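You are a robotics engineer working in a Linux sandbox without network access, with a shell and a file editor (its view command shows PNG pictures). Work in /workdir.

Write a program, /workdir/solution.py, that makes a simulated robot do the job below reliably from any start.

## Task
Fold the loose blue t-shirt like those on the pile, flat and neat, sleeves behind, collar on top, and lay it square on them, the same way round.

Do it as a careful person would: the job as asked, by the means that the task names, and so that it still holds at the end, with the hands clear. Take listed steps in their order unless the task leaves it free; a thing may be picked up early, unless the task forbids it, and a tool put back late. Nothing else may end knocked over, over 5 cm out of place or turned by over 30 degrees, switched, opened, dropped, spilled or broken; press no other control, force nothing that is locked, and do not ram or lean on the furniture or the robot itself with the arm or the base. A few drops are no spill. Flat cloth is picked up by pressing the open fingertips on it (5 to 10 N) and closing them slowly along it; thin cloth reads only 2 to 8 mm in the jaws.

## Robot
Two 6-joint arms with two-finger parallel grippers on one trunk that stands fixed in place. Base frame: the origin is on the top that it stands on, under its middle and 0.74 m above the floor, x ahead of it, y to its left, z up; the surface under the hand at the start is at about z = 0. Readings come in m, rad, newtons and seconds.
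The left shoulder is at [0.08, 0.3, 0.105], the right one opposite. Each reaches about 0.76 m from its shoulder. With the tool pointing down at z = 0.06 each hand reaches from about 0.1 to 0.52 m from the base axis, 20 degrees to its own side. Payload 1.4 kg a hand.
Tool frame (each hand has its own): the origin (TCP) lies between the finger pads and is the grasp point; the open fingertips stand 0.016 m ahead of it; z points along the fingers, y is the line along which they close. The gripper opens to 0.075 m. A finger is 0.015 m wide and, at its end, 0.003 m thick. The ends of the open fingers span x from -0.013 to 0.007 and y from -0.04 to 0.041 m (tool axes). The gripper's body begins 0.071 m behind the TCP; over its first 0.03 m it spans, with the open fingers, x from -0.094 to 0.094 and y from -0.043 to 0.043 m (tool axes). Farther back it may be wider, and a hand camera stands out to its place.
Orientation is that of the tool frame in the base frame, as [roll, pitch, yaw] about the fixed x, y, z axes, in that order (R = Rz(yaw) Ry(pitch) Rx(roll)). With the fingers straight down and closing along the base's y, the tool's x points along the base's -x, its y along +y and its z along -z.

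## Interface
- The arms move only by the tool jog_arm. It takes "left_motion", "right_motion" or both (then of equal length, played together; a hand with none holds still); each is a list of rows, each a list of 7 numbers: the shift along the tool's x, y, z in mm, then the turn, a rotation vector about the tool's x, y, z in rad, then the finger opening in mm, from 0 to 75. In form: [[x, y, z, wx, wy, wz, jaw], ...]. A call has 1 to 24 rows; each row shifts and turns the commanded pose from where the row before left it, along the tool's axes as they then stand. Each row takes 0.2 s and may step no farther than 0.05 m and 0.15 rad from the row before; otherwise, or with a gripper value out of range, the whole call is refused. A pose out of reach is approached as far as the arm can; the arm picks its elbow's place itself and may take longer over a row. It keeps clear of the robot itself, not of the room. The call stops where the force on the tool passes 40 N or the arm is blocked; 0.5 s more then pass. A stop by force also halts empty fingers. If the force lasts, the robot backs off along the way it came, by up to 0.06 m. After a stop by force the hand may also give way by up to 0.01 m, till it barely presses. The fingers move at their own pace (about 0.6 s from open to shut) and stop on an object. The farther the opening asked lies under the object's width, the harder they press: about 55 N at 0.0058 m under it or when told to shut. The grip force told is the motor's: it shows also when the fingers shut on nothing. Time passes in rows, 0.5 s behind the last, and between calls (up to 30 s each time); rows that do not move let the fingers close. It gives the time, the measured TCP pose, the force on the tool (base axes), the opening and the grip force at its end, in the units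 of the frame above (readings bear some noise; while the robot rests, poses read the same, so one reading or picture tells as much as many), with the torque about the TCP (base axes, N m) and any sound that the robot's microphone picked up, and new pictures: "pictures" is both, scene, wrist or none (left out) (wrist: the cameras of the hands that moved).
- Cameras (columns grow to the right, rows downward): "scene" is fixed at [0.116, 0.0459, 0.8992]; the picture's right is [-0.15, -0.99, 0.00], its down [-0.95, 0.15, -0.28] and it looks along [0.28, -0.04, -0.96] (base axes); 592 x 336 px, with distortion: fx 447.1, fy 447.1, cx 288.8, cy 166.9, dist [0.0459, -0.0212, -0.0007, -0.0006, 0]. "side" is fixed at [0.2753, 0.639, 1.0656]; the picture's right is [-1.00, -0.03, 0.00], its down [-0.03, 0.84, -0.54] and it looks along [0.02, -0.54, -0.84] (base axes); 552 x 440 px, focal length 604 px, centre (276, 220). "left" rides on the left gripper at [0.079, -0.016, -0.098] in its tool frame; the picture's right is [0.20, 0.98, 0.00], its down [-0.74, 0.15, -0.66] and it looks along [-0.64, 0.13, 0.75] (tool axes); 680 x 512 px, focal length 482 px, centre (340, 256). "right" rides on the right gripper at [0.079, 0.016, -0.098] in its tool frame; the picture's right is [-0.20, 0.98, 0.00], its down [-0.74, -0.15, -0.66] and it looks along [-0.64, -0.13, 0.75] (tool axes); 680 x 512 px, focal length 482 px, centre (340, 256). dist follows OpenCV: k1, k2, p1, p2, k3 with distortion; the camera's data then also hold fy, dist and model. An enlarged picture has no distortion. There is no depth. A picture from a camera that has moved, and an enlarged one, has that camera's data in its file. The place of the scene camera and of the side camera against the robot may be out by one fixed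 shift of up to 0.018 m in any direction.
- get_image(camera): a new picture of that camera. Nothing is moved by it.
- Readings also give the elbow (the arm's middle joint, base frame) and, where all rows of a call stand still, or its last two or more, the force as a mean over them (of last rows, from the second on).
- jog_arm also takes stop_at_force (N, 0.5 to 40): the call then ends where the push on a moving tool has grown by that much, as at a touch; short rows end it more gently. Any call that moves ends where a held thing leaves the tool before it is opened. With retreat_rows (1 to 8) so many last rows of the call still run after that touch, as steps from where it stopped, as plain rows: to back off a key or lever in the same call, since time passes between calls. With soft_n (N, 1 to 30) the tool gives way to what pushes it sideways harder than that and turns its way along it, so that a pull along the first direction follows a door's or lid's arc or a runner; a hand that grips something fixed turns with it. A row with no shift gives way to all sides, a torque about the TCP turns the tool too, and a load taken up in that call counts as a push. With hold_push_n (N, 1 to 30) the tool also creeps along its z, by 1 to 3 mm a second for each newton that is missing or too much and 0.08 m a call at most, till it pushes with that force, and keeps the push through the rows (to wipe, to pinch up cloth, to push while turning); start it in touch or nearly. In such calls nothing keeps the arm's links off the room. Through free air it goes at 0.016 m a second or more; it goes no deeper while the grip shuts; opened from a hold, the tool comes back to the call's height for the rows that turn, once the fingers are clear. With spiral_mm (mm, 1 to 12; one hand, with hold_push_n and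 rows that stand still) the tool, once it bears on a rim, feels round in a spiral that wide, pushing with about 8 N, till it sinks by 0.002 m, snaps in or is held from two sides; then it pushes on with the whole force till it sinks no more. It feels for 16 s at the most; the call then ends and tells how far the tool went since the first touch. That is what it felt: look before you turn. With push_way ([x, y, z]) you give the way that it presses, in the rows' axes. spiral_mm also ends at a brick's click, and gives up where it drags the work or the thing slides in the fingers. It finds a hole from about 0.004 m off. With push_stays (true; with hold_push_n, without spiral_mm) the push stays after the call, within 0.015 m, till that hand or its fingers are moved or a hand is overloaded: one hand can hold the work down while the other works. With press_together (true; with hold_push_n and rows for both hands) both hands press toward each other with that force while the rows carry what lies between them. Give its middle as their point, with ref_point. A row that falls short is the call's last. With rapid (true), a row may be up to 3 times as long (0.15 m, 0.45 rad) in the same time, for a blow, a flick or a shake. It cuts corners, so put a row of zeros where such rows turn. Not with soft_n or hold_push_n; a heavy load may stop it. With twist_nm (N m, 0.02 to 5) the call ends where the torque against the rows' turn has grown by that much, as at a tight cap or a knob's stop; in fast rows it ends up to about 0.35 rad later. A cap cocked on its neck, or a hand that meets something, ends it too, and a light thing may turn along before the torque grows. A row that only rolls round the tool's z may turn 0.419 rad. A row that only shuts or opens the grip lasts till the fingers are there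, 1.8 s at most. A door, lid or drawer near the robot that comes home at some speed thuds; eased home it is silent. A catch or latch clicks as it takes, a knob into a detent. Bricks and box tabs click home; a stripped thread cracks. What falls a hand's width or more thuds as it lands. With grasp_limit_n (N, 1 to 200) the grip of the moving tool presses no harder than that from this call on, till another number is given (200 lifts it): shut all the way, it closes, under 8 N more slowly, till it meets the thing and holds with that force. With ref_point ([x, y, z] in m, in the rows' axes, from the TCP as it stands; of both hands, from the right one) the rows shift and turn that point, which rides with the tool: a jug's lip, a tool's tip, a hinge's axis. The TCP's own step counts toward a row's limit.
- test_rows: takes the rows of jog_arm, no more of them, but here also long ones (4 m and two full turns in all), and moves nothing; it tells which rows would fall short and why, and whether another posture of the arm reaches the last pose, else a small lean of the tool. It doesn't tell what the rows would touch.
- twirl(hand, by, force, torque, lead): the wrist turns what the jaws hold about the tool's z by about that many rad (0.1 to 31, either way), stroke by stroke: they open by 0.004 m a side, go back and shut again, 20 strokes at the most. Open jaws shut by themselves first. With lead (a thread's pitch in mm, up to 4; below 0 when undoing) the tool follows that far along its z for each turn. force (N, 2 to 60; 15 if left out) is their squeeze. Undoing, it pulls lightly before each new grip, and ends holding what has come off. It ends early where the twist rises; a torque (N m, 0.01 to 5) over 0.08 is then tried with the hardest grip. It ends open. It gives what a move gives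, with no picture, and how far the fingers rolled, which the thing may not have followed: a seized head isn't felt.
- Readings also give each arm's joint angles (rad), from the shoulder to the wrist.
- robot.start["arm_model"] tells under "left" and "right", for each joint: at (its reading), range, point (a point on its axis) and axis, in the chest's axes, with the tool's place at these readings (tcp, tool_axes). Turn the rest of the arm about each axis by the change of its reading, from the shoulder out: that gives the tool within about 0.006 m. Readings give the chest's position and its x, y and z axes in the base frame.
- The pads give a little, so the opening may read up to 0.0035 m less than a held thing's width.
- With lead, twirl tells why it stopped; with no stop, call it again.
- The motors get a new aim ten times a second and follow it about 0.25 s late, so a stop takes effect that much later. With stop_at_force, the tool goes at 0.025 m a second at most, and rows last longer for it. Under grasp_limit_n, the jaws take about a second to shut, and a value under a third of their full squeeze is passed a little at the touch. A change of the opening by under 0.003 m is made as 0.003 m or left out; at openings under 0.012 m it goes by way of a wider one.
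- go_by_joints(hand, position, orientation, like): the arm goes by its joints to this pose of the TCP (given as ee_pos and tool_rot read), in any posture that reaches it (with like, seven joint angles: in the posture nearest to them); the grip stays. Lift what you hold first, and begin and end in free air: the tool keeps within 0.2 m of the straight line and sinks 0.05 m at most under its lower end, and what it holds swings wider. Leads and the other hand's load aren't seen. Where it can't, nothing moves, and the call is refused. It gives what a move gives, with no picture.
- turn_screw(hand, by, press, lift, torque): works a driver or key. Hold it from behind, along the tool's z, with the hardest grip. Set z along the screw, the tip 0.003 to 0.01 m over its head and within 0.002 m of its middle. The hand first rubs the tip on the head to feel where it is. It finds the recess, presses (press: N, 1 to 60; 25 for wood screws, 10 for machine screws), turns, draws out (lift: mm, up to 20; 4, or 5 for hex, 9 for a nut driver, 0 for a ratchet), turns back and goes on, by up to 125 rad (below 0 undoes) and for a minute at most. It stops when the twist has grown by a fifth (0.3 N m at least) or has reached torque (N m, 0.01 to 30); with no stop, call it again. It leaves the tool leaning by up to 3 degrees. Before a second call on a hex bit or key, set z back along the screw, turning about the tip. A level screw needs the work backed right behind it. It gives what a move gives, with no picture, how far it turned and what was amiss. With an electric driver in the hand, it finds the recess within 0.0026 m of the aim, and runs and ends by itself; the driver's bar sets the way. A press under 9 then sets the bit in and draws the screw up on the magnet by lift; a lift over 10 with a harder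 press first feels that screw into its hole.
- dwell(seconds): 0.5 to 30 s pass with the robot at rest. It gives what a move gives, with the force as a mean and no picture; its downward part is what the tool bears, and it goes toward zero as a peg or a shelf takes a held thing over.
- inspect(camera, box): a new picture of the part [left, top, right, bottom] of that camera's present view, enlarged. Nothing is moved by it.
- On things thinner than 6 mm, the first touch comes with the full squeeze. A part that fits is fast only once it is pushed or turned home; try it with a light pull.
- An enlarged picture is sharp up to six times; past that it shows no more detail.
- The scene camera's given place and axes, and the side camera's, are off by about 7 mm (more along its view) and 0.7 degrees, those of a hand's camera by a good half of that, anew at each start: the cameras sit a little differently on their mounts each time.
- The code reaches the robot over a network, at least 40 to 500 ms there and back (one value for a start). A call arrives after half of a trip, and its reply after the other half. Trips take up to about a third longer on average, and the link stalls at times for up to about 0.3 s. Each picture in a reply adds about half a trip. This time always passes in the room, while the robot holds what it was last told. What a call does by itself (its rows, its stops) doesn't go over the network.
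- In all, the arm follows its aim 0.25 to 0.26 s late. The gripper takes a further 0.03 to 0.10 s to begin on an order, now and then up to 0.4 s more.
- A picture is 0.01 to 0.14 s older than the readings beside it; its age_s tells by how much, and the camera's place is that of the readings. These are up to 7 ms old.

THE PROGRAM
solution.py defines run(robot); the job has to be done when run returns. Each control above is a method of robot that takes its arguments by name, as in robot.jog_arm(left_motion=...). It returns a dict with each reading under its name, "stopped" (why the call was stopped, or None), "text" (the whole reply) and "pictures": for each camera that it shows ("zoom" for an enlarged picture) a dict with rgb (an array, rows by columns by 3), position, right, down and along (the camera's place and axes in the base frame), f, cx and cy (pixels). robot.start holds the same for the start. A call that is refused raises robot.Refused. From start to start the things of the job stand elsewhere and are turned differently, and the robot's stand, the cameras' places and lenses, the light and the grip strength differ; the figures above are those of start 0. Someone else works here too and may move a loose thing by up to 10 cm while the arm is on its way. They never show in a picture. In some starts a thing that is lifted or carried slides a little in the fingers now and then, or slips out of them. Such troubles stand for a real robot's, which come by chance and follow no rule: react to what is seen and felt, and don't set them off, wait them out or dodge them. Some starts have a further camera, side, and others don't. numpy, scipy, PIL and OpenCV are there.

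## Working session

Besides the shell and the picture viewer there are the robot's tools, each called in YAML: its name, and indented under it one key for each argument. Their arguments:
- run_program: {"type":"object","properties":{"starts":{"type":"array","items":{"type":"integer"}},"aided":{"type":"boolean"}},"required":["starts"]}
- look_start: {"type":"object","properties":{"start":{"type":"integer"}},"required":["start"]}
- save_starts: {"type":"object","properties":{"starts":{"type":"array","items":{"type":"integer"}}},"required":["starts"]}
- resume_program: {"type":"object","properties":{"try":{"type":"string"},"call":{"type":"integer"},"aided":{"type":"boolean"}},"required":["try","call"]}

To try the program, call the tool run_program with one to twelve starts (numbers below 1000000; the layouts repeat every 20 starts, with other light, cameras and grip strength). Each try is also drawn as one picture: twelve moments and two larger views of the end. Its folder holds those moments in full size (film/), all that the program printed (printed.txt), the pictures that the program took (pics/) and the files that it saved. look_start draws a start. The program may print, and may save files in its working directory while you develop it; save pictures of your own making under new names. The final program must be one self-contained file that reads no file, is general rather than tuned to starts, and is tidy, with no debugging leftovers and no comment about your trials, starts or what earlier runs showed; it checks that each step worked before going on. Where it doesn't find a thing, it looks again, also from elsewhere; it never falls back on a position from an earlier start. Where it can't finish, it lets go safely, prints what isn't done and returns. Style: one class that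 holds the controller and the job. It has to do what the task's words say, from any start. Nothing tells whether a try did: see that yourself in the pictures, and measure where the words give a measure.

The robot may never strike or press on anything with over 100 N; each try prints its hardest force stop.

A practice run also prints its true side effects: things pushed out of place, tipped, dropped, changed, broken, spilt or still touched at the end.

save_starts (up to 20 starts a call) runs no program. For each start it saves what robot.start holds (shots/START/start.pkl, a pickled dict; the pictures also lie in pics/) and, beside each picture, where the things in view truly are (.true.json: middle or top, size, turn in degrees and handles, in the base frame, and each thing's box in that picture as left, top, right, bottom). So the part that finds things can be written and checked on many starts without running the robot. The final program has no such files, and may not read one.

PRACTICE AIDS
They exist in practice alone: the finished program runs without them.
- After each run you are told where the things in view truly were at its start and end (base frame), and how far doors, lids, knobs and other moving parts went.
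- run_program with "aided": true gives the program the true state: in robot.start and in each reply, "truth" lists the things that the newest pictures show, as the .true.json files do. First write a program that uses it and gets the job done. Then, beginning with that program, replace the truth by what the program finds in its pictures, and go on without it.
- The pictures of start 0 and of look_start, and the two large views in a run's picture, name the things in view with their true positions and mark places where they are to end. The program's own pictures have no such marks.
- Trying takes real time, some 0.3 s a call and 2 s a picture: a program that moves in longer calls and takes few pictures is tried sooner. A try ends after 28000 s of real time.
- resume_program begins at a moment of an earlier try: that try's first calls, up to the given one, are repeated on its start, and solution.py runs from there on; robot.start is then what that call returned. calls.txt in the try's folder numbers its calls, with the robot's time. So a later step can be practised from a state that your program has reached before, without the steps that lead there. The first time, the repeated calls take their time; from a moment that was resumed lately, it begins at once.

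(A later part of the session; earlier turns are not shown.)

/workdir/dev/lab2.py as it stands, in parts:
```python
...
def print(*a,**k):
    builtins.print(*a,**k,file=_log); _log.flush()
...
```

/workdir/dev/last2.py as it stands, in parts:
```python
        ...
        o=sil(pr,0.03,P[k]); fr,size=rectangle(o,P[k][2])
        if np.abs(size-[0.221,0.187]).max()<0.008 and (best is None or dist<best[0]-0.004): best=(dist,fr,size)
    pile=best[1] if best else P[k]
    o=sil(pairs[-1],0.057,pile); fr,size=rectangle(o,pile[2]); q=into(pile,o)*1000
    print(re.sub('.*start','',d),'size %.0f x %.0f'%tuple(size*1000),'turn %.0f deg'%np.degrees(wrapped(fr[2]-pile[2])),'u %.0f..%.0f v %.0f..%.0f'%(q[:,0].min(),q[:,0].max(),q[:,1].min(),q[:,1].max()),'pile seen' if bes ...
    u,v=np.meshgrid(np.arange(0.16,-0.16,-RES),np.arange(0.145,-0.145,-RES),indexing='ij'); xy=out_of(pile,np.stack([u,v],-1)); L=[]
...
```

View /tmp/a.png

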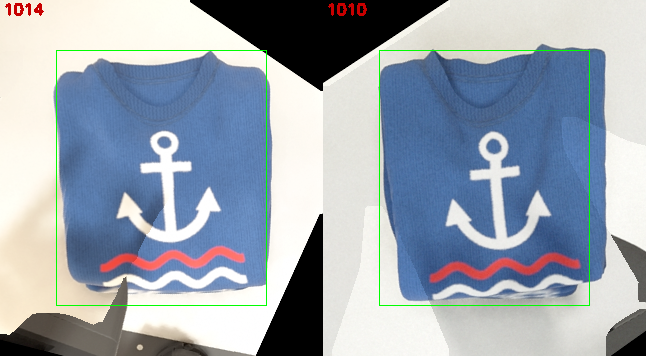

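View /workdir/runs/052_start1014/film.png

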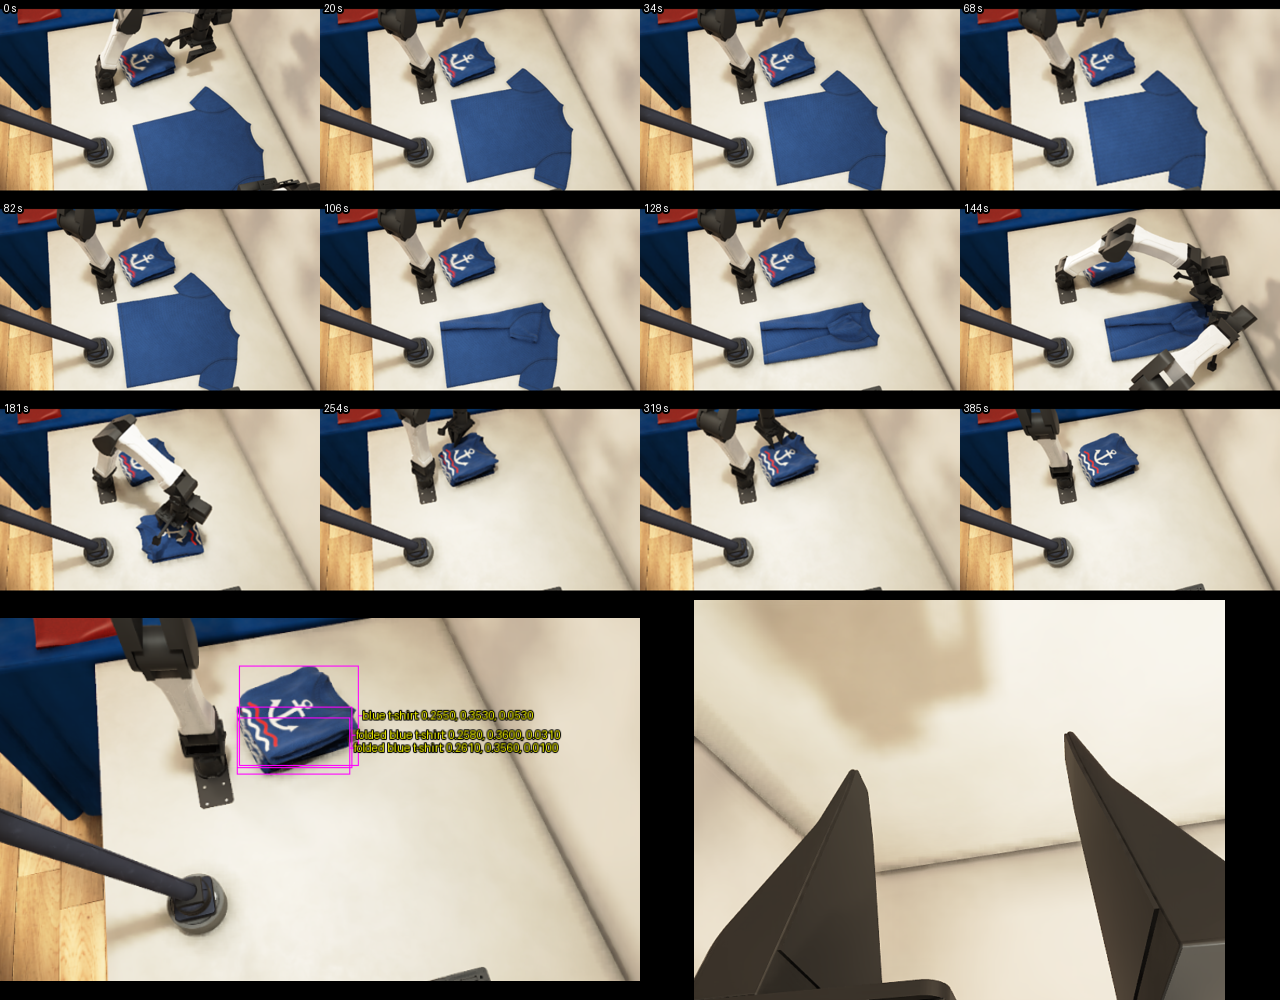

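run_program:
  starts: [1020,1021,1022,1023,1024,1025,1026,1027,1028,1029]

```text
start 1020: the program ran to its end; ended at 372 s after 163 calls; force stops 0; side effects: none; picture: runs/053_start1020/film.png
truly, at the start (base frame, m): blue t-shirt middle [0.364, 0.051, 0.002], its own corners (two of the hem, then the upper outer ends) [[0.141, -0.126, 0.002], [0.125, 0.207, 0.002], [0.467, 0.309, 0.003], [0.491, -0.195, 0.003]], the middle of its top edge [0.567, 0.061, 0.002], 100% lying open; folded blue t-shirt middle [0.236, 0.496, 0.031], turned -62.0 degrees; folded blue t-shirt middle [0.239, 0.484, 0.01], turned -64.0 degrees
truly, at the end (base frame, m): blue t-shirt middle [0.23, 0.491, 0.052], its own corners (two of the hem, then the upper outer ends) [[0.279, 0.589, 0.048], [0.347, 0.464, 0.047], [0.239, 0.542, 0.051], [0.242, 0.481, 0.046]], the middle of its top edge [0.323, 0.549, 0.045], 29% lying open; folded blue t-shirt middle [0.237, 0.496, 0.031], turned -62.0 degrees; folded blue t-shirt middle [0.239, 0.484, 0.01], turned -64.0 degrees

start 1021: the program ran to its end; ended at 473 s after 243 calls; force stops 0; side effects: none; picture: runs/053_start1021/film.png
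truly, at the start (base frame, m): blue t-shirt middle [0.369, -0.043, 0.002], its own corners (two of the hem, then the upper outer ends) [[0.165, -0.242, 0.002], [0.115, 0.087, 0.002], [0.445, 0.224, 0.003], [0.52, -0.275, 0.003]], the middle of its top edge [0.57, -0.013, 0.002], 100% lying open
truly, at the end (base frame, m): blue t-shirt middle [0.232, 0.496, 0.053], its own corners (two of the hem, then the upper outer ends) [[0.31, 0.56, 0.047], [0.33, 0.427, 0.052], [0.276, 0.538, 0.057], [0.232, 0.475, 0.047]], the middle of its top edge [0.336, 0.521, 0.049], 27% lying open; folded blue t-shirt middle [0.235, 0.494, 0.031], turned -83.0 degrees; folded blue t-shirt middle [0.237, 0.488, 0.01], turned -86.0 degrees

start 1022: the program ran to its end; ended at 365 s after 185 calls; force stops 0; side effects: none; picture: runs/053_start1022/film.png
truly, at the start (base frame, m): blue t-shirt middle [0.317, 0.018, 0.002], its own corners (two of the hem, then the upper outer ends) [[0.046, -0.072, 0.002], [0.145, 0.246, 0.002], [0.502, 0.225, 0.003], [0.351, -0.257, 0.003]], the middle of its top edge [0.51, -0.042, 0.002], 100% lying open; folded blue t-shirt middle [0.255, 0.529, 0.031], turned -62.0 degrees; folded blue t-shirt middle [0.257, 0.517, 0.01], turned -65.0 degrees
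truly, at the end (base frame, m): blue t-shirt middle [0.251, 0.521, 0.053], its own corners (two of the hem, then the upper outer ends) [[0.291, 0.614, 0.047], [0.361, 0.498, 0.047], [0.266, 0.566, 0.055], [0.233, 0.538, 0.046]], the middle of its top edge [0.345, 0.586, 0.043], 28% lying open; folded blue t-shirt middle [0.254, 0.53, 0.031], turned -62.0 degrees; folded blue t-shirt middle [0.257, 0.517, 0.01], turned -65.0 degrees

start 1023: the program ran to its end; ended at 355 s after 170 calls; force stops 0; side effects: none; picture: runs/053_start1023/film.png
truly, at the start (base frame, m): blue t-shirt middle [0.305, 0.012, 0.002], its own corners (two of the hem, then the upper outer ends) [[0.124, -0.209, 0.002], [0.038, 0.112, 0.002], [0.35, 0.285, 0.003], [0.481, -0.202, 0.003]], the middle of its top edge [0.501, 0.064, 0.002], 100% lying open; folded blue t-shirt middle [0.277, 0.518, 0.031], turned -85.0 degrees; folded blue t-shirt middle [0.279, 0.513, 0.01], turned -87.0 degrees
truly, at the end (base frame, m): blue t-shirt middle [0.28, 0.517, 0.052], its own corners (two of the hem, then the upper outer ends) [[0.354, 0.593, 0.047], [0.378, 0.454, 0.046], [0.307, 0.552, 0.051], [0.299, 0.53, 0.047]], the middle of its top edge [0.388, 0.54, 0.042], 29% lying open; folded blue t-shirt middle [0.276, 0.521, 0.031], turned -84.0 degrees; folded blue t-shirt middle [0.279, 0.513, 0.01], turned -87.0 degrees

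start 1024: the program ran to its end; ended at 438 s after 205 calls; force stops 0; side effects: none; picture: runs/053_start1024/film.png
truly, at the start (base frame, m): blue t-shirt middle [0.329, -0.058, 0.002], its own corners (two of the hem, then the upper outer ends) [[0.153, -0.283, 0.002], [0.06, 0.037, 0.002], [0.369, 0.216, 0.003], [0.509, -0.269, 0.003]], the middle of its top edge [0.524, -0.002, 0.002], 100% lying open; folded blue t-shirt middle [0.317, 0.372, 0.031], turned -115.0 degrees; folded blue t-shirt middle [0.31, 0.37, 0.01], turned -118.0 degrees
truly, at the end (base frame, m): blue t-shirt middle [0.32, 0.37, 0.053], its own corners (two of the hem, then the upper outer ends) [[0.418, 0.387, 0.047], [0.347, 0.274, 0.047], [0.37, 0.371, 0.05], [0.339, 0.337, 0.049]], the middle of its top edge [0.425, 0.334, 0.042], 27% lying open; folded blue t-shirt middle [0.317, 0.372, 0.031], turned -115.0 degrees; folded blue t-shirt middle [0.31, 0.37, 0.01], turned -118.0 degrees

start 1025: the program ran to its end; ended at 374 s after 165 calls; force stops 0; side effects: none; picture: runs/053_start1025/film.png
truly, at the start (base frame, m): blue t-shirt middle [0.44, 0.081, 0.002], its own corners (two of the hem, then the upper outer ends) [[0.233, -0.115, 0.002], [0.188, 0.215, 0.002], [0.52, 0.346, 0.003], [0.588, -0.154, 0.003]], the middle of its top edge [0.641, 0.108, 0.002], 100% lying open; folded blue t-shirt middle [0.241, 0.469, 0.031], turned -74.0 degrees; folded blue t-shirt middle [0.243, 0.466, 0.01], turned -77.0 degrees
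truly, at the end (base frame, m): blue t-shirt middle [0.229, 0.463, 0.052], its own corners (two of the hem, then the upper outer ends) [[0.295, 0.538, 0.048], [0.334, 0.409, 0.047], [0.255, 0.52, 0.061], [0.258, 0.438, 0.047]], the middle of its top edge [0.336, 0.497, 0.043], 28% lying open; folded blue t-shirt middle [0.241, 0.469, 0.031], turned -74.0 degrees; folded blue t-shirt middle [0.243, 0.466, 0.01], turned -77.0 degrees

start 1026: the program ran to its end; ended at 343 s after 177 calls; force stops 0; side effects: none; picture: runs/053_start1026/film.png
truly, at the start (base frame, m): blue t-shirt middle [0.337, -0.035, 0.002], its own corners (two of the hem, then the upper outer ends) [[0.08, -0.158, 0.002], [0.139, 0.17, 0.002], [0.495, 0.193, 0.003], [0.405, -0.304, 0.003]], the middle of its top edge [0.537, -0.071, 0.002], 100% lying open; folded blue t-shirt middle [0.297, 0.416, 0.031], turned -104.0 degrees; folded blue t-shirt middle [0.293, 0.407, 0.01], turned -107.0 degrees
truly, at the end (base frame, m): blue t-shirt middle [0.292, 0.414, 0.052], its own corners (two of the hem, then the upper outer ends) [[0.38, 0.446, 0.047], [0.351, 0.326, 0.047], [0.315, 0.398, 0.047], [0.307, 0.42, 0.046]], the middle of its top edge [0.407, 0.4, 0.043], 29% lying open; folded blue t-shirt middle [0.297, 0.416, 0.031], turned -104.0 degrees; folded blue t-shirt middle [0.293, 0.407, 0.01], turned -107.0 degrees

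start 1027: the program ran to its end; ended at 402 s after 172 calls; force stops 0; side effects: none; picture: runs/053_start1027/film.png
truly, at the start (base frame, m): blue t-shirt middle [0.378, 0.01, 0.002], its own corners (two of the hem, then the upper outer ends) [[0.202, -0.215, 0.002], [0.109, 0.105, 0.002], [0.418, 0.284, 0.003], [0.558, -0.201, 0.003]], the middle of its top edge [0.573, 0.066, 0.002], 100% lying open; folded blue t-shirt middle [0.24, 0.534, 0.031], turned -61.0 degrees; folded blue t-shirt middle [0.242, 0.523, 0.01], turned -64.0 degrees
truly, at the end (base frame, m): blue t-shirt middle [0.225, 0.532, 0.053], its own corners (two of the hem, then the upper outer ends) [[0.273, 0.62, 0.047], [0.338, 0.509, 0.047], [0.243, 0.553, 0.051], [0.245, 0.522, 0.046]], the middle of its top edge [0.32, 0.589, 0.043], 28% lying open; folded blue t-shirt middle [0.24, 0.535, 0.031], turned -61.0 degrees; folded blue t-shirt middle [0.242, 0.523, 0.01], turned -64.0 degrees

start 1028: the program ran to its end; ended at 401 s after 167 calls; force stops 0; side effects: none; picture: runs/053_start1028/film.png
truly, at the start (base frame, m): blue t-shirt middle [0.414, 0.0, 0.002], its own corners (two of the hem, then the upper outer ends) [[0.208, -0.198, 0.002], [0.161, 0.132, 0.002], [0.492, 0.266, 0.003], [0.563, -0.234, 0.003]], the middle of its top edge [0.615, 0.028, 0.002], 100% lying open; folded blue t-shirt middle [0.241, 0.47, 0.031], turned -96.0 degrees; folded blue t-shirt middle [0.239, 0.457, 0.01], turned -99.0 degrees
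truly, at the end (base frame, m): blue t-shirt middle [0.239, 0.471, 0.053], its own corners (two of the hem, then the upper outer ends) [[0.325, 0.511, 0.047], [0.302, 0.387, 0.051], [0.284, 0.484, 0.05], [0.254, 0.464, 0.047]], the middle of its top edge [0.352, 0.469, 0.043], 27% lying open; folded blue t-shirt middle [0.241, 0.472, 0.031], turned -96.0 degrees; folded blue t-shirt middle [0.239, 0.457, 0.01], turned -99.0 degrees

start 1029: the program ran to its end; ended at 366 s after 181 calls; force stops 0; side effects: none; picture: runs/053_start1029/film.png
truly, at the start (base frame, m): blue t-shirt middle [0.356, -0.066, 0.002], its own corners (two of the hem, then the upper outer ends) [[0.113, -0.216, 0.002], [0.137, 0.116, 0.002], [0.488, 0.177, 0.003], [0.453, -0.326, 0.003]], the middle of its top edge [0.558, -0.081, 0.002], 100% lying open; folded blue t-shirt middle [0.313, 0.448, 0.031], turned -87.0 degrees; folded blue t-shirt middle [0.313, 0.441, 0.01], turned -90.0 degrees
truly, at the end (base frame, m): blue t-shirt middle [0.307, 0.452, 0.054], its own corners (two of the hem, then the upper outer ends) [[0.386, 0.528, 0.047], [0.406, 0.403, 0.046], [0.316, 0.46, 0.05], [0.272, 0.42, 0.047]], the middle of its top edge [0.411, 0.463, 0.051], 26% lying open; folded blue t-shirt middle [0.312, 0.45, 0.031], turned -87.0 degrees; folded blue t-shirt middle [0.313, 0.441, 0.01], turned -90.0 degrees
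```

```bash
cd /workdir; cat runs/053_*/printed.txt; for d in runs/053_*; do echo $d $(grep -c go_by_joints $d/calls.txt); done; python3 dev/last2.py /tmp/a.png 5 runs/053_*
```

```text
runs/053_start1020 4
runs/053_start1021 4
runs/053_start1022 4
runs/053_start1023 4
runs/053_start1024 4
runs/053_start1025 4
runs/053_start1026 4
runs/053_start1027 4
runs/053_start1028 4
runs/053_start1029 4
1020 size 224 x 207 turn 0 deg u -110..111 v -106..99 pile seen
1021 size 219 x 195 turn 2 deg u -110..111 v -92..100 pile seen
1022 size 221 x 188 turn 3 deg u -107..118 v -100..89 pile seen
1023 size 220 x 205 turn 4 deg u -103..116 v -107..102 pile seen
1024 size 203 x 178 turn 3 deg u -102..102 v -94..86 pile from truth
1025 size 224 x 207 turn -0 deg u -112..110 v -106..98 pile seen
1026 size 222 x 198 turn 4 deg u -108..116 v -99..102 pile seen
1027 size 229 x 202 turn -2 deg u -112..119 v -72..127 pile from truth
1028 size 216 x 185 turn -1 deg u -102..113 v -87..96 pile seen
1029 size 226 x 198 turn 6 deg u -114..121 v -92..104 pile seen
```

View /tmp/a.png

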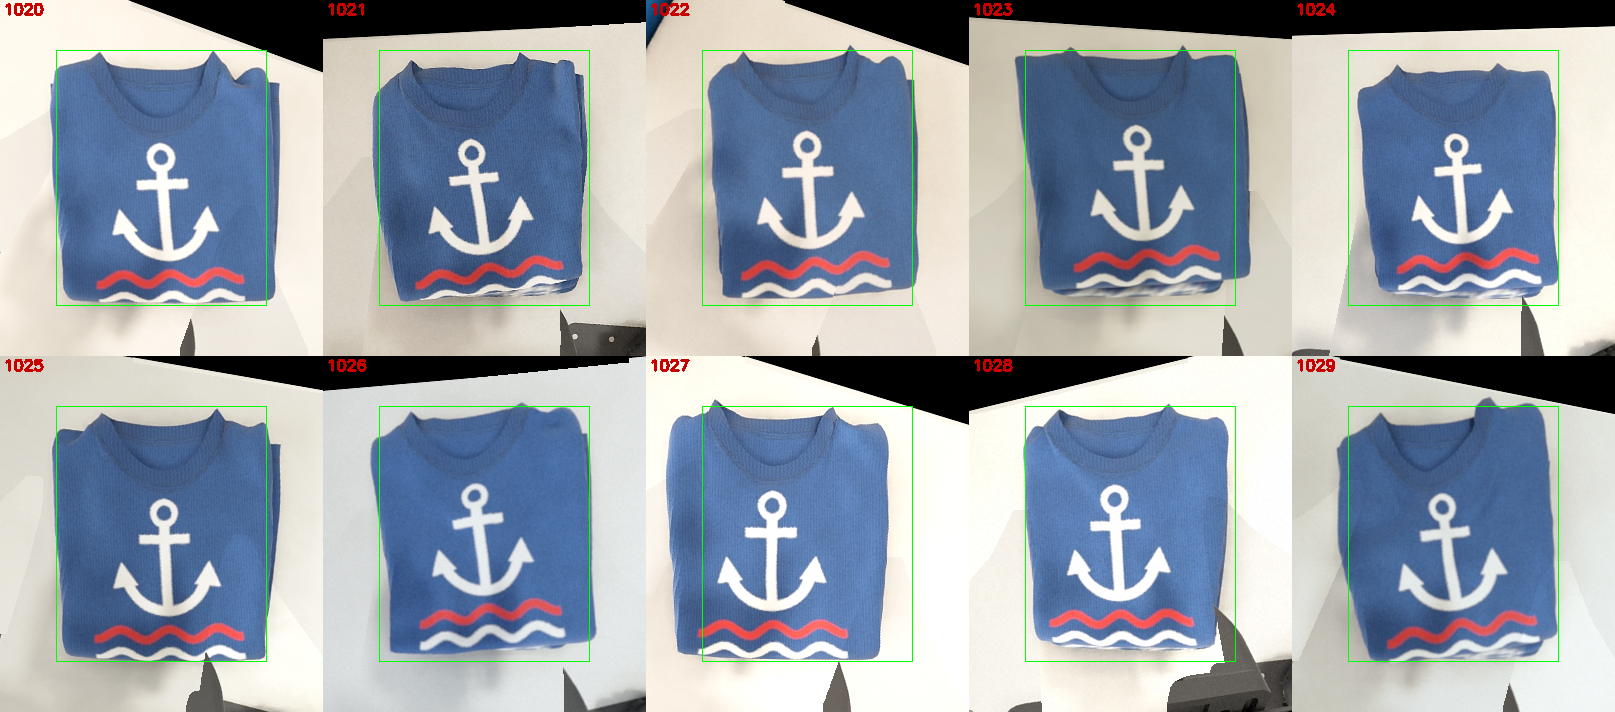

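```bash
cd /workdir && sed "s/\.max()<0.008 and/.max()<0.022 and/; s/'pile seen' if best else/'pile seen %.0f x %.0f'%tuple(best[2]*1000) if best else/" dev/last2.py > dev/last3.py && python3 dev/last3.py /tmp/a.png 2 runs/053_start1024 runs/053_start1027 && python3 dev/last3.py /tmp/b.png 5 runs/053_* | cut -c1-100 && python3 - <<'E'
import numpy as np
# end truth as printed: middle, top-edge middle, pile middle, pile turn
T={1010:((.266,.461),(.356,.409),(.271,.468),-122),1011:((.28,.39),(.381,.431),(.28,.39),-75),1012:((.332,.528),(.417,.588),(.327,.525),-60),1013:((.212,.478),(.324,.49),(.224,.483),-89),1014:((.255,.353),(.363,.391),(.258,.36),-76),1015:((.235,.473),(.334,.514),(.243,.47),-71),1016:((.268,.446),(.363,.386),(.277,.437),-119),1017:((.274,.476),(.384,.479),(.281,.475),-91),1018:((.229,.519),(.335,.547),(.237,.521),-76),1019:((.251,.438),(.359,.453),(.256,.433),-90),
1020:((.23,.491),(.323,.549),(.237,.496),-62),1021:((.232,.496),(.336,.521),(.235,.494),-83),1022:((.251,.521),(.345,.586),(.254,.53),-62),1023:((.28,.517),(.388,.54),(.276,.521),-84),1024:((.32,.37),(.425,.334),(.317,.372),-115),1025:((.229,.463),(.336,.497),(.241,.469),-74),1026:((.292,.414),(.407,.4),(.297,.416),-104),1027:((.225,.532),(.32,.589),(.24,.535),-61),1028:((.239,.471),(.352,.469),(.241,.472),-96),1029:((.307,.452),(.411,.463),(.312,.45),-87)}
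for k,(m,n,p,a) in T.items():
    a=np.radians(a+90); R=np.array([[np.cos(a),-np.sin(a)],[np.sin(a),np.cos(a)]]); f=lambda x:np.round((np.array(x)-p)@R*1000)
    print(k,'middle',f(m),'neck',f(n))
E
```

```text
1024 size 203 x 178 turn 4 deg u -94..112 v -88..95 pile seen 211 x 176
1027 size 229 x 202 turn -2 deg u -123..109 v -95..104 pile seen 230 x 194
1020 size 224 x 207 turn 0 deg u -110..111 v -106..99 pile seen 226 x 192
1021 size 219 x 195 turn 1 deg u -112..106 v -102..91 pile seen 236 x 209
1022 size 221 x 188 turn 3 deg u -107..118 v -100..89 pile seen 219 x 184
1023 size 220 x 205 turn 4 deg u -103..116 v -107..102 pile seen 221 x 186
1024 size 203 x 178 turn 4 deg u -94..112 v -88..95 pile seen 211 x 176
1025 size 224 x 207 turn -0 deg u -112..110 v -106..98 pile seen 224 x 192
1026 size 222 x 198 turn 4 deg u -108..116 v -99..102 pile seen 221 x 185
1027 size 229 x 202 turn -2 deg u -123..109 v -95..104 pile seen 230 x 194
1028 size 216 x 185 turn -1 deg u -102..113 v -87..96 pile seen 217 x 185
1029 size 226 x 198 turn 6 deg u -114..121 v -92..104 pile seen 226 x 191
1010 middle [-1. -9.] neck [103.  -5.]
1011 middle [0. 0.] neck [108.  13.]
1012 middle [6. 0.] neck [109.  10.]
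1013 middle [-12.  -5.] neck [100.   5.]
1014 middle [-5. -6.] neck [109.   5.]
1015 middle [-7.  5.] neck [100.  12.]
1016 middle [-12.   4.] neck [100.  -3.]
1017 middle [-7.  1.] neck [103.   6.]
1018 middle [-8. -0.] neck [101.   2.]
1019 middle [-5.  5.] neck [103.  20.]
1020 middle [-9. -1.] neck [101.   6.]
1021 middle [-3.  2.] neck [104.  14.]
1022 middle [-7. -7.] neck [107.   7.]
1023 middle [ 4. -4.] neck [113.   7.]
1024 middle [ 4. -1.] neck [114.  11.]
1025 middle [-13.  -2.] neck [99.  1.]
1026 middle [-4. -3.] neck [111.  11.]
1027 middle [-15.   5.] neck [96.  8.]
1028 middle [-2. -1.] neck [111.   9.]
1029 middle [-5.  2.] neck [100.   8.]
```

View /tmp/a.png

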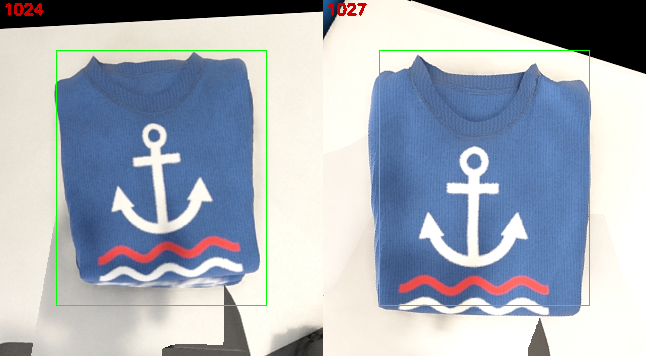

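```bash
cd /workdir && cmp solution.py dev/final_b.py && echo same; ls runs/053_start1021; head -c 1500 runs/053_start1021/calls.txt; echo; grep -ih "stop\|left the tool\|thud" runs/05[23]_*/calls.txt | head
```

```text
same
calls.txt
film
film.png
pics
printed.txt
solution.py
1 0.8 s go_by_joints
2 1.6 s go_by_joints
3 4.0 s jog_arm
4 4.1 s get_image
5 7.8 s jog_arm
6 7.8 s get_image
7 10.8 s jog_arm
8 12.8 s jog_arm
9 14.2 s jog_arm
10 16.8 s jog_arm
11 16.9 s get_image
12 19.8 s jog_arm
13 19.9 s get_image
14 22.8 s jog_arm
15 24.2 s jog_arm
16 25.6 s jog_arm
17 28.0 s jog_arm
18 28.1 s get_image
19 28.5 s get_image
20 32.1 s jog_arm
21 32.2 s get_image
22 35.0 s jog_arm
23 35.1 s get_image
24 36.9 s jog_arm
25 37.0 s get_image
26 41.9 s jog_arm
27 44.1 s jog_arm
28 44.2 s get_image
29 47.0 s jog_arm
30 47.1 s get_image
31 49.0 s jog_arm
32 49.0 s get_image
33 52.6 s jog_arm
34 52.7 s get_image
35 58.5 s jog_arm
36 58.6 s get_image
37 61.4 s jog_arm
38 61.5 s get_image
39 64.4 s jog_arm
40 65.8 s jog_arm
41 68.3 s jog_arm
42 72.4 s jog_arm
43 75.0 s jog_arm
44 79.6 s jog_arm
45 79.7 s get_image
46 81.4 s jog_arm
47 81.5 s get_image
48 84.4 s jog_arm
49 86.0 s jog_arm
50 88.6 s jog_arm
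51 92.6 s jog_arm
52 95.8 s jog_arm
53 98.6 s jog_arm
54 98.6 s get_image
55 98.9 s get_image
56 103.1 s jog_arm
57 103.2 s get_image
58 106.1 s jog_arm
59 107.5 s jog_arm
60 110.1 s jog_arm
61 112.1 s jog_arm
62 113.4 s jog_arm
63 116.2 s jog_arm
64 117.6 s jog_arm
65 120.2 s jog_arm
66 122.8 s jog_arm
67 122.9 s get_image
68 127.9 s jog_arm
69 135.1 s jog_arm
70 138.5 s jog_arm
71 144.0 s jog_arm
72 145.0 s jog_arm
73 145.1 s get_image
74 146.9 s jog_arm
75 147.0 s get_image
76 150.6 s jog_arm
77 150.7 s get_image
78 151.9 s jog_arm
79 152.0 s get_image
80 153.3 
```

```bash
cd /workdir && python3 - <<'E'
import glob,re
for d in sorted(glob.glob('runs/05[23]_*')):
    cams={int(re.search(r'/(\d+)_',f[len(d):]).group(1)):f.split('_')[-1][0].upper() for f in glob.glob(d+'/pics/*.png')}
    out='';n=0
    for l in open(d+'/calls.txt'):
        w=l.split()
        if not w or not w[0].isdigit(): continue
        if w[3]=='jog_arm': n+=1
        elif w[3]=='get_image': out+=(str(n) if n else '')+cams.get(int(w[0]),'?'); n=0
    out=out.replace('L1L','O'); out=re.sub(r'\dL\dL\dL\dR\dR\dR','[cal]',out)
    print(d[-4:],out[out.find('[cal]'):])
E
cmp solution.py runs/053_start1029/solution.py && echo tested-file-identical
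```

```text
1010 ?
1011 ?
1012 ?
1013 ?
1014 ?
1015 ?
1016 ?
1017 ?
1018 ?
1019 ?
1020 ?
1021 ?
1022 ?
1023 ?
1024 ?
1025 ?
1026 ?
1027 ?
1028 ?
1029 ?
tested-file-identical
```

```bash
cd /workdir && python3 - <<'E'
import glob,re,os
for d in sorted(glob.glob('runs/05[23]_*')):
    cams=[os.path.basename(f).split('_')[1][0].upper() for f in sorted(glob.glob(d+'/pics/*.png')) if not os.path.basename(f).startswith('000')]
    calls=[l.split()[3] for l in open(d+'/calls.txt') if l.split() and l.split()[0].isdigit()]
    assert calls.count('get_image')==len(cams),(d,calls.count('get_image'),len(cams))
    out='';n=0;it=iter(cams)
    for c in calls:
        if c=='jog_arm': n+=1
        elif c=='get_image': out+=(str(n) if n else '')+next(it); n=0
    out=re.sub(r'\dL\dL\dL\dR\dR\dR','[cal]',out).replace('L1L','O')
    print(d[-4:],out[out.find('[cal]'):])
E
```

```text
1010 [cal]1S1S1S4S1S6S1S6SS1S4S5O1O7O6O5O1O10O52O9O52O
1011 [cal]1S1S1S4S1S6S1S6SS1S4S5O1O1O7O5O1O8O7O52O
1012 [cal]1S1S1S4S1S6S1S6SS1S4S5O1O1O7O7O1O8O7O52O
1013 [cal]1S1S1S4S1S6S1S6SS1S4S5O1O1O7O6O1O9O52O
1014 [cal]1S1S1S4S1S6S1S6SS1S4S5O1O1O7O5O1O8O49O
1015 [cal]1S1S1S4S1S6S1S6SS1S4S5O1O7O6O1O8O52O
1016 [cal]1S1S1S4S1S6S1S6SS1S4S5O1O7O6O5O1O10O7O7O52O
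1017 [cal]1S1S1S6S1S6SS1S4S5O1O7O6O1O8O7O52O
1018 [cal]1S1S1S6S1S6SS1S4S5O1O1O7O6O1O8O52O
1019 [cal]1S1S1S4S1S6S1S6SS1S4S5O1O7O5O1O8O52O
1020 [cal]1SS1S6S1S6SS1S4S5O1O1O7O7O1O8O52O
1021 [cal]1S1S1S6S1S6SS1S9S5O1O1O7O6O1O9O52O9O52O
1022 [cal]1S1S1S4S1S4S1S6S1S6SS1S4S5O1O1O7O7O1O8O52O
1023 [cal]1S1S1S6S1S6SS1S4S5O1O1O7O6O1O8O52O
1024 [cal]1S1S1S6S1S6SS1S6S5S1S4S5O1O1O7O6O5O1O8O9O52O
1025 [cal]1SS1S6S1S6SS1S4S5O1O7O6O1O8O52O
1026 [cal]1S1S1S4S1S6S1S6SS1S4S5O1O1O7O6O1O8O52O
1027 [cal]1S1S1S6S1S6SS1S4S5O1O1O8O7O1O8O52O
1028 [cal]1S1S1S6S1S6SS1S4S5O1O7O6O1O9O52O
1029 [cal]1SS1S4S1S6S1S6SS1S9S5O1O1O7O6O1O8O52O
```

```bash
cd /workdir && python3 - <<'E'
import glob,cv2,numpy as np
fs=sorted(glob.glob('runs/053_start1024/pics/*_scene.png'))[-6:]; print(fs)
ims=[cv2.imread(f) for f in fs]; cv2.imwrite('/tmp/a.png',np.vstack([np.hstack(ims[:3]),np.hstack(ims[3:])]))
E
sed -n 54,82p runs/053_start1024/calls.txt | tr '\n' ';'
```

```text
['runs/053_start1024/pics/066_scene.png', 'runs/053_start1024/pics/068_scene.png', 'runs/053_start1024/pics/077_scene.png', 'runs/053_start1024/pics/085_scene.png', 'runs/053_start1024/pics/087_scene.png', 'runs/053_start1024/pics/093_scene.png']
54 104.5 s get_image;55 104.9 s get_image;56 109.4 s jog_arm;57 109.6 s get_image;58 112.6 s jog_arm;59 114.1 s jog_arm;60 116.8 s jog_arm;61 119.4 s jog_arm;62 121.9 s jog_arm;63 126.4 s jog_arm;64 126.6 s get_image;65 131.3 s jog_arm;66 134.1 s jog_arm;67 137.2 s jog_arm;68 138.7 s jog_arm;69 142.9 s jog_arm;70 143.1 s get_image;71 147.8 s jog_arm;72 147.9 s get_image;73 151.0 s jog_arm;74 152.4 s jog_arm;75 155.1 s jog_arm;76 157.8 s jog_arm;77 157.9 s get_image;78 162.9 s jog_arm;79 170.2 s jog_arm;80 173.9 s jog_arm;81 179.4 s jog_arm;82 180.4 s jog_arm;
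```

View /tmp/a.png

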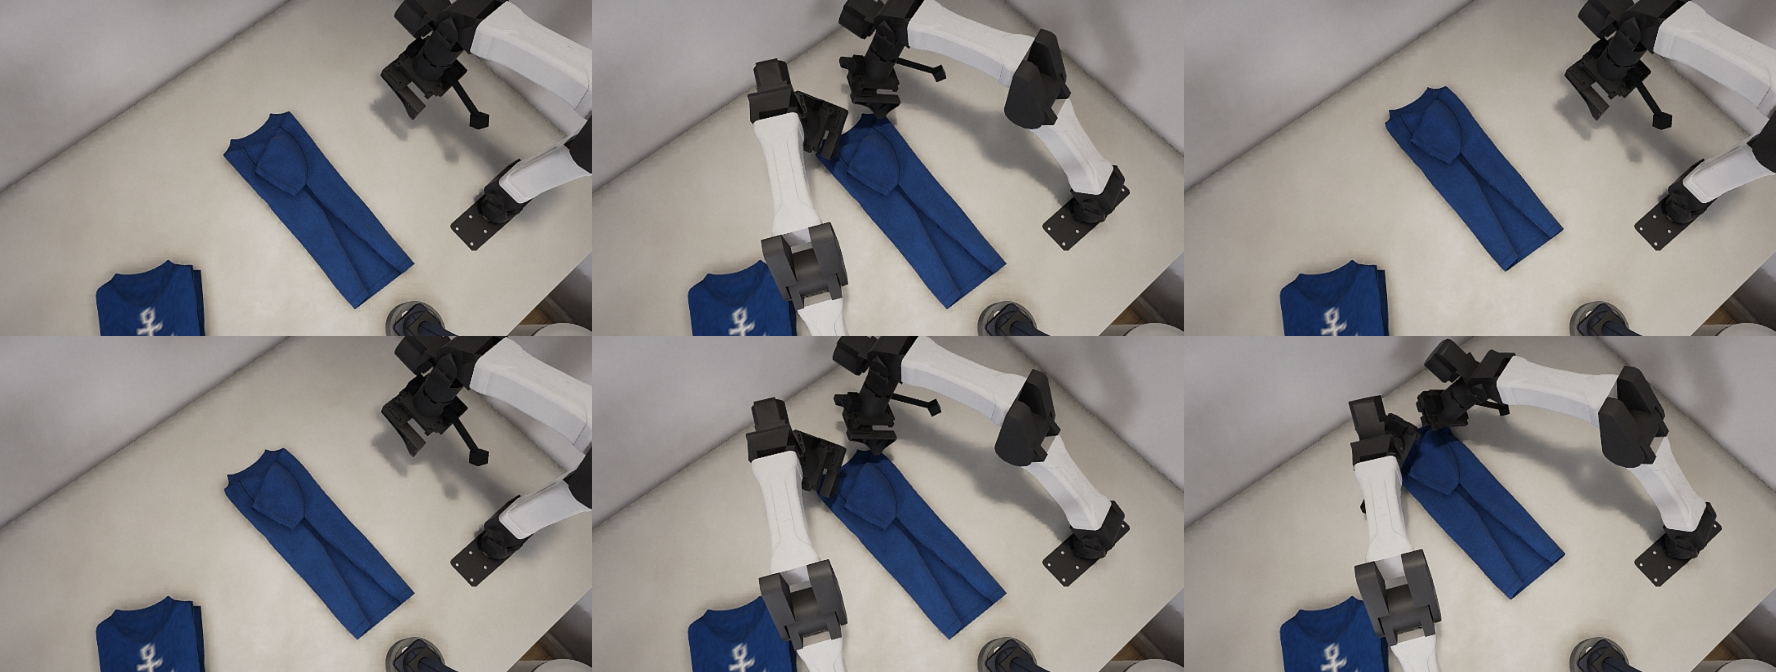

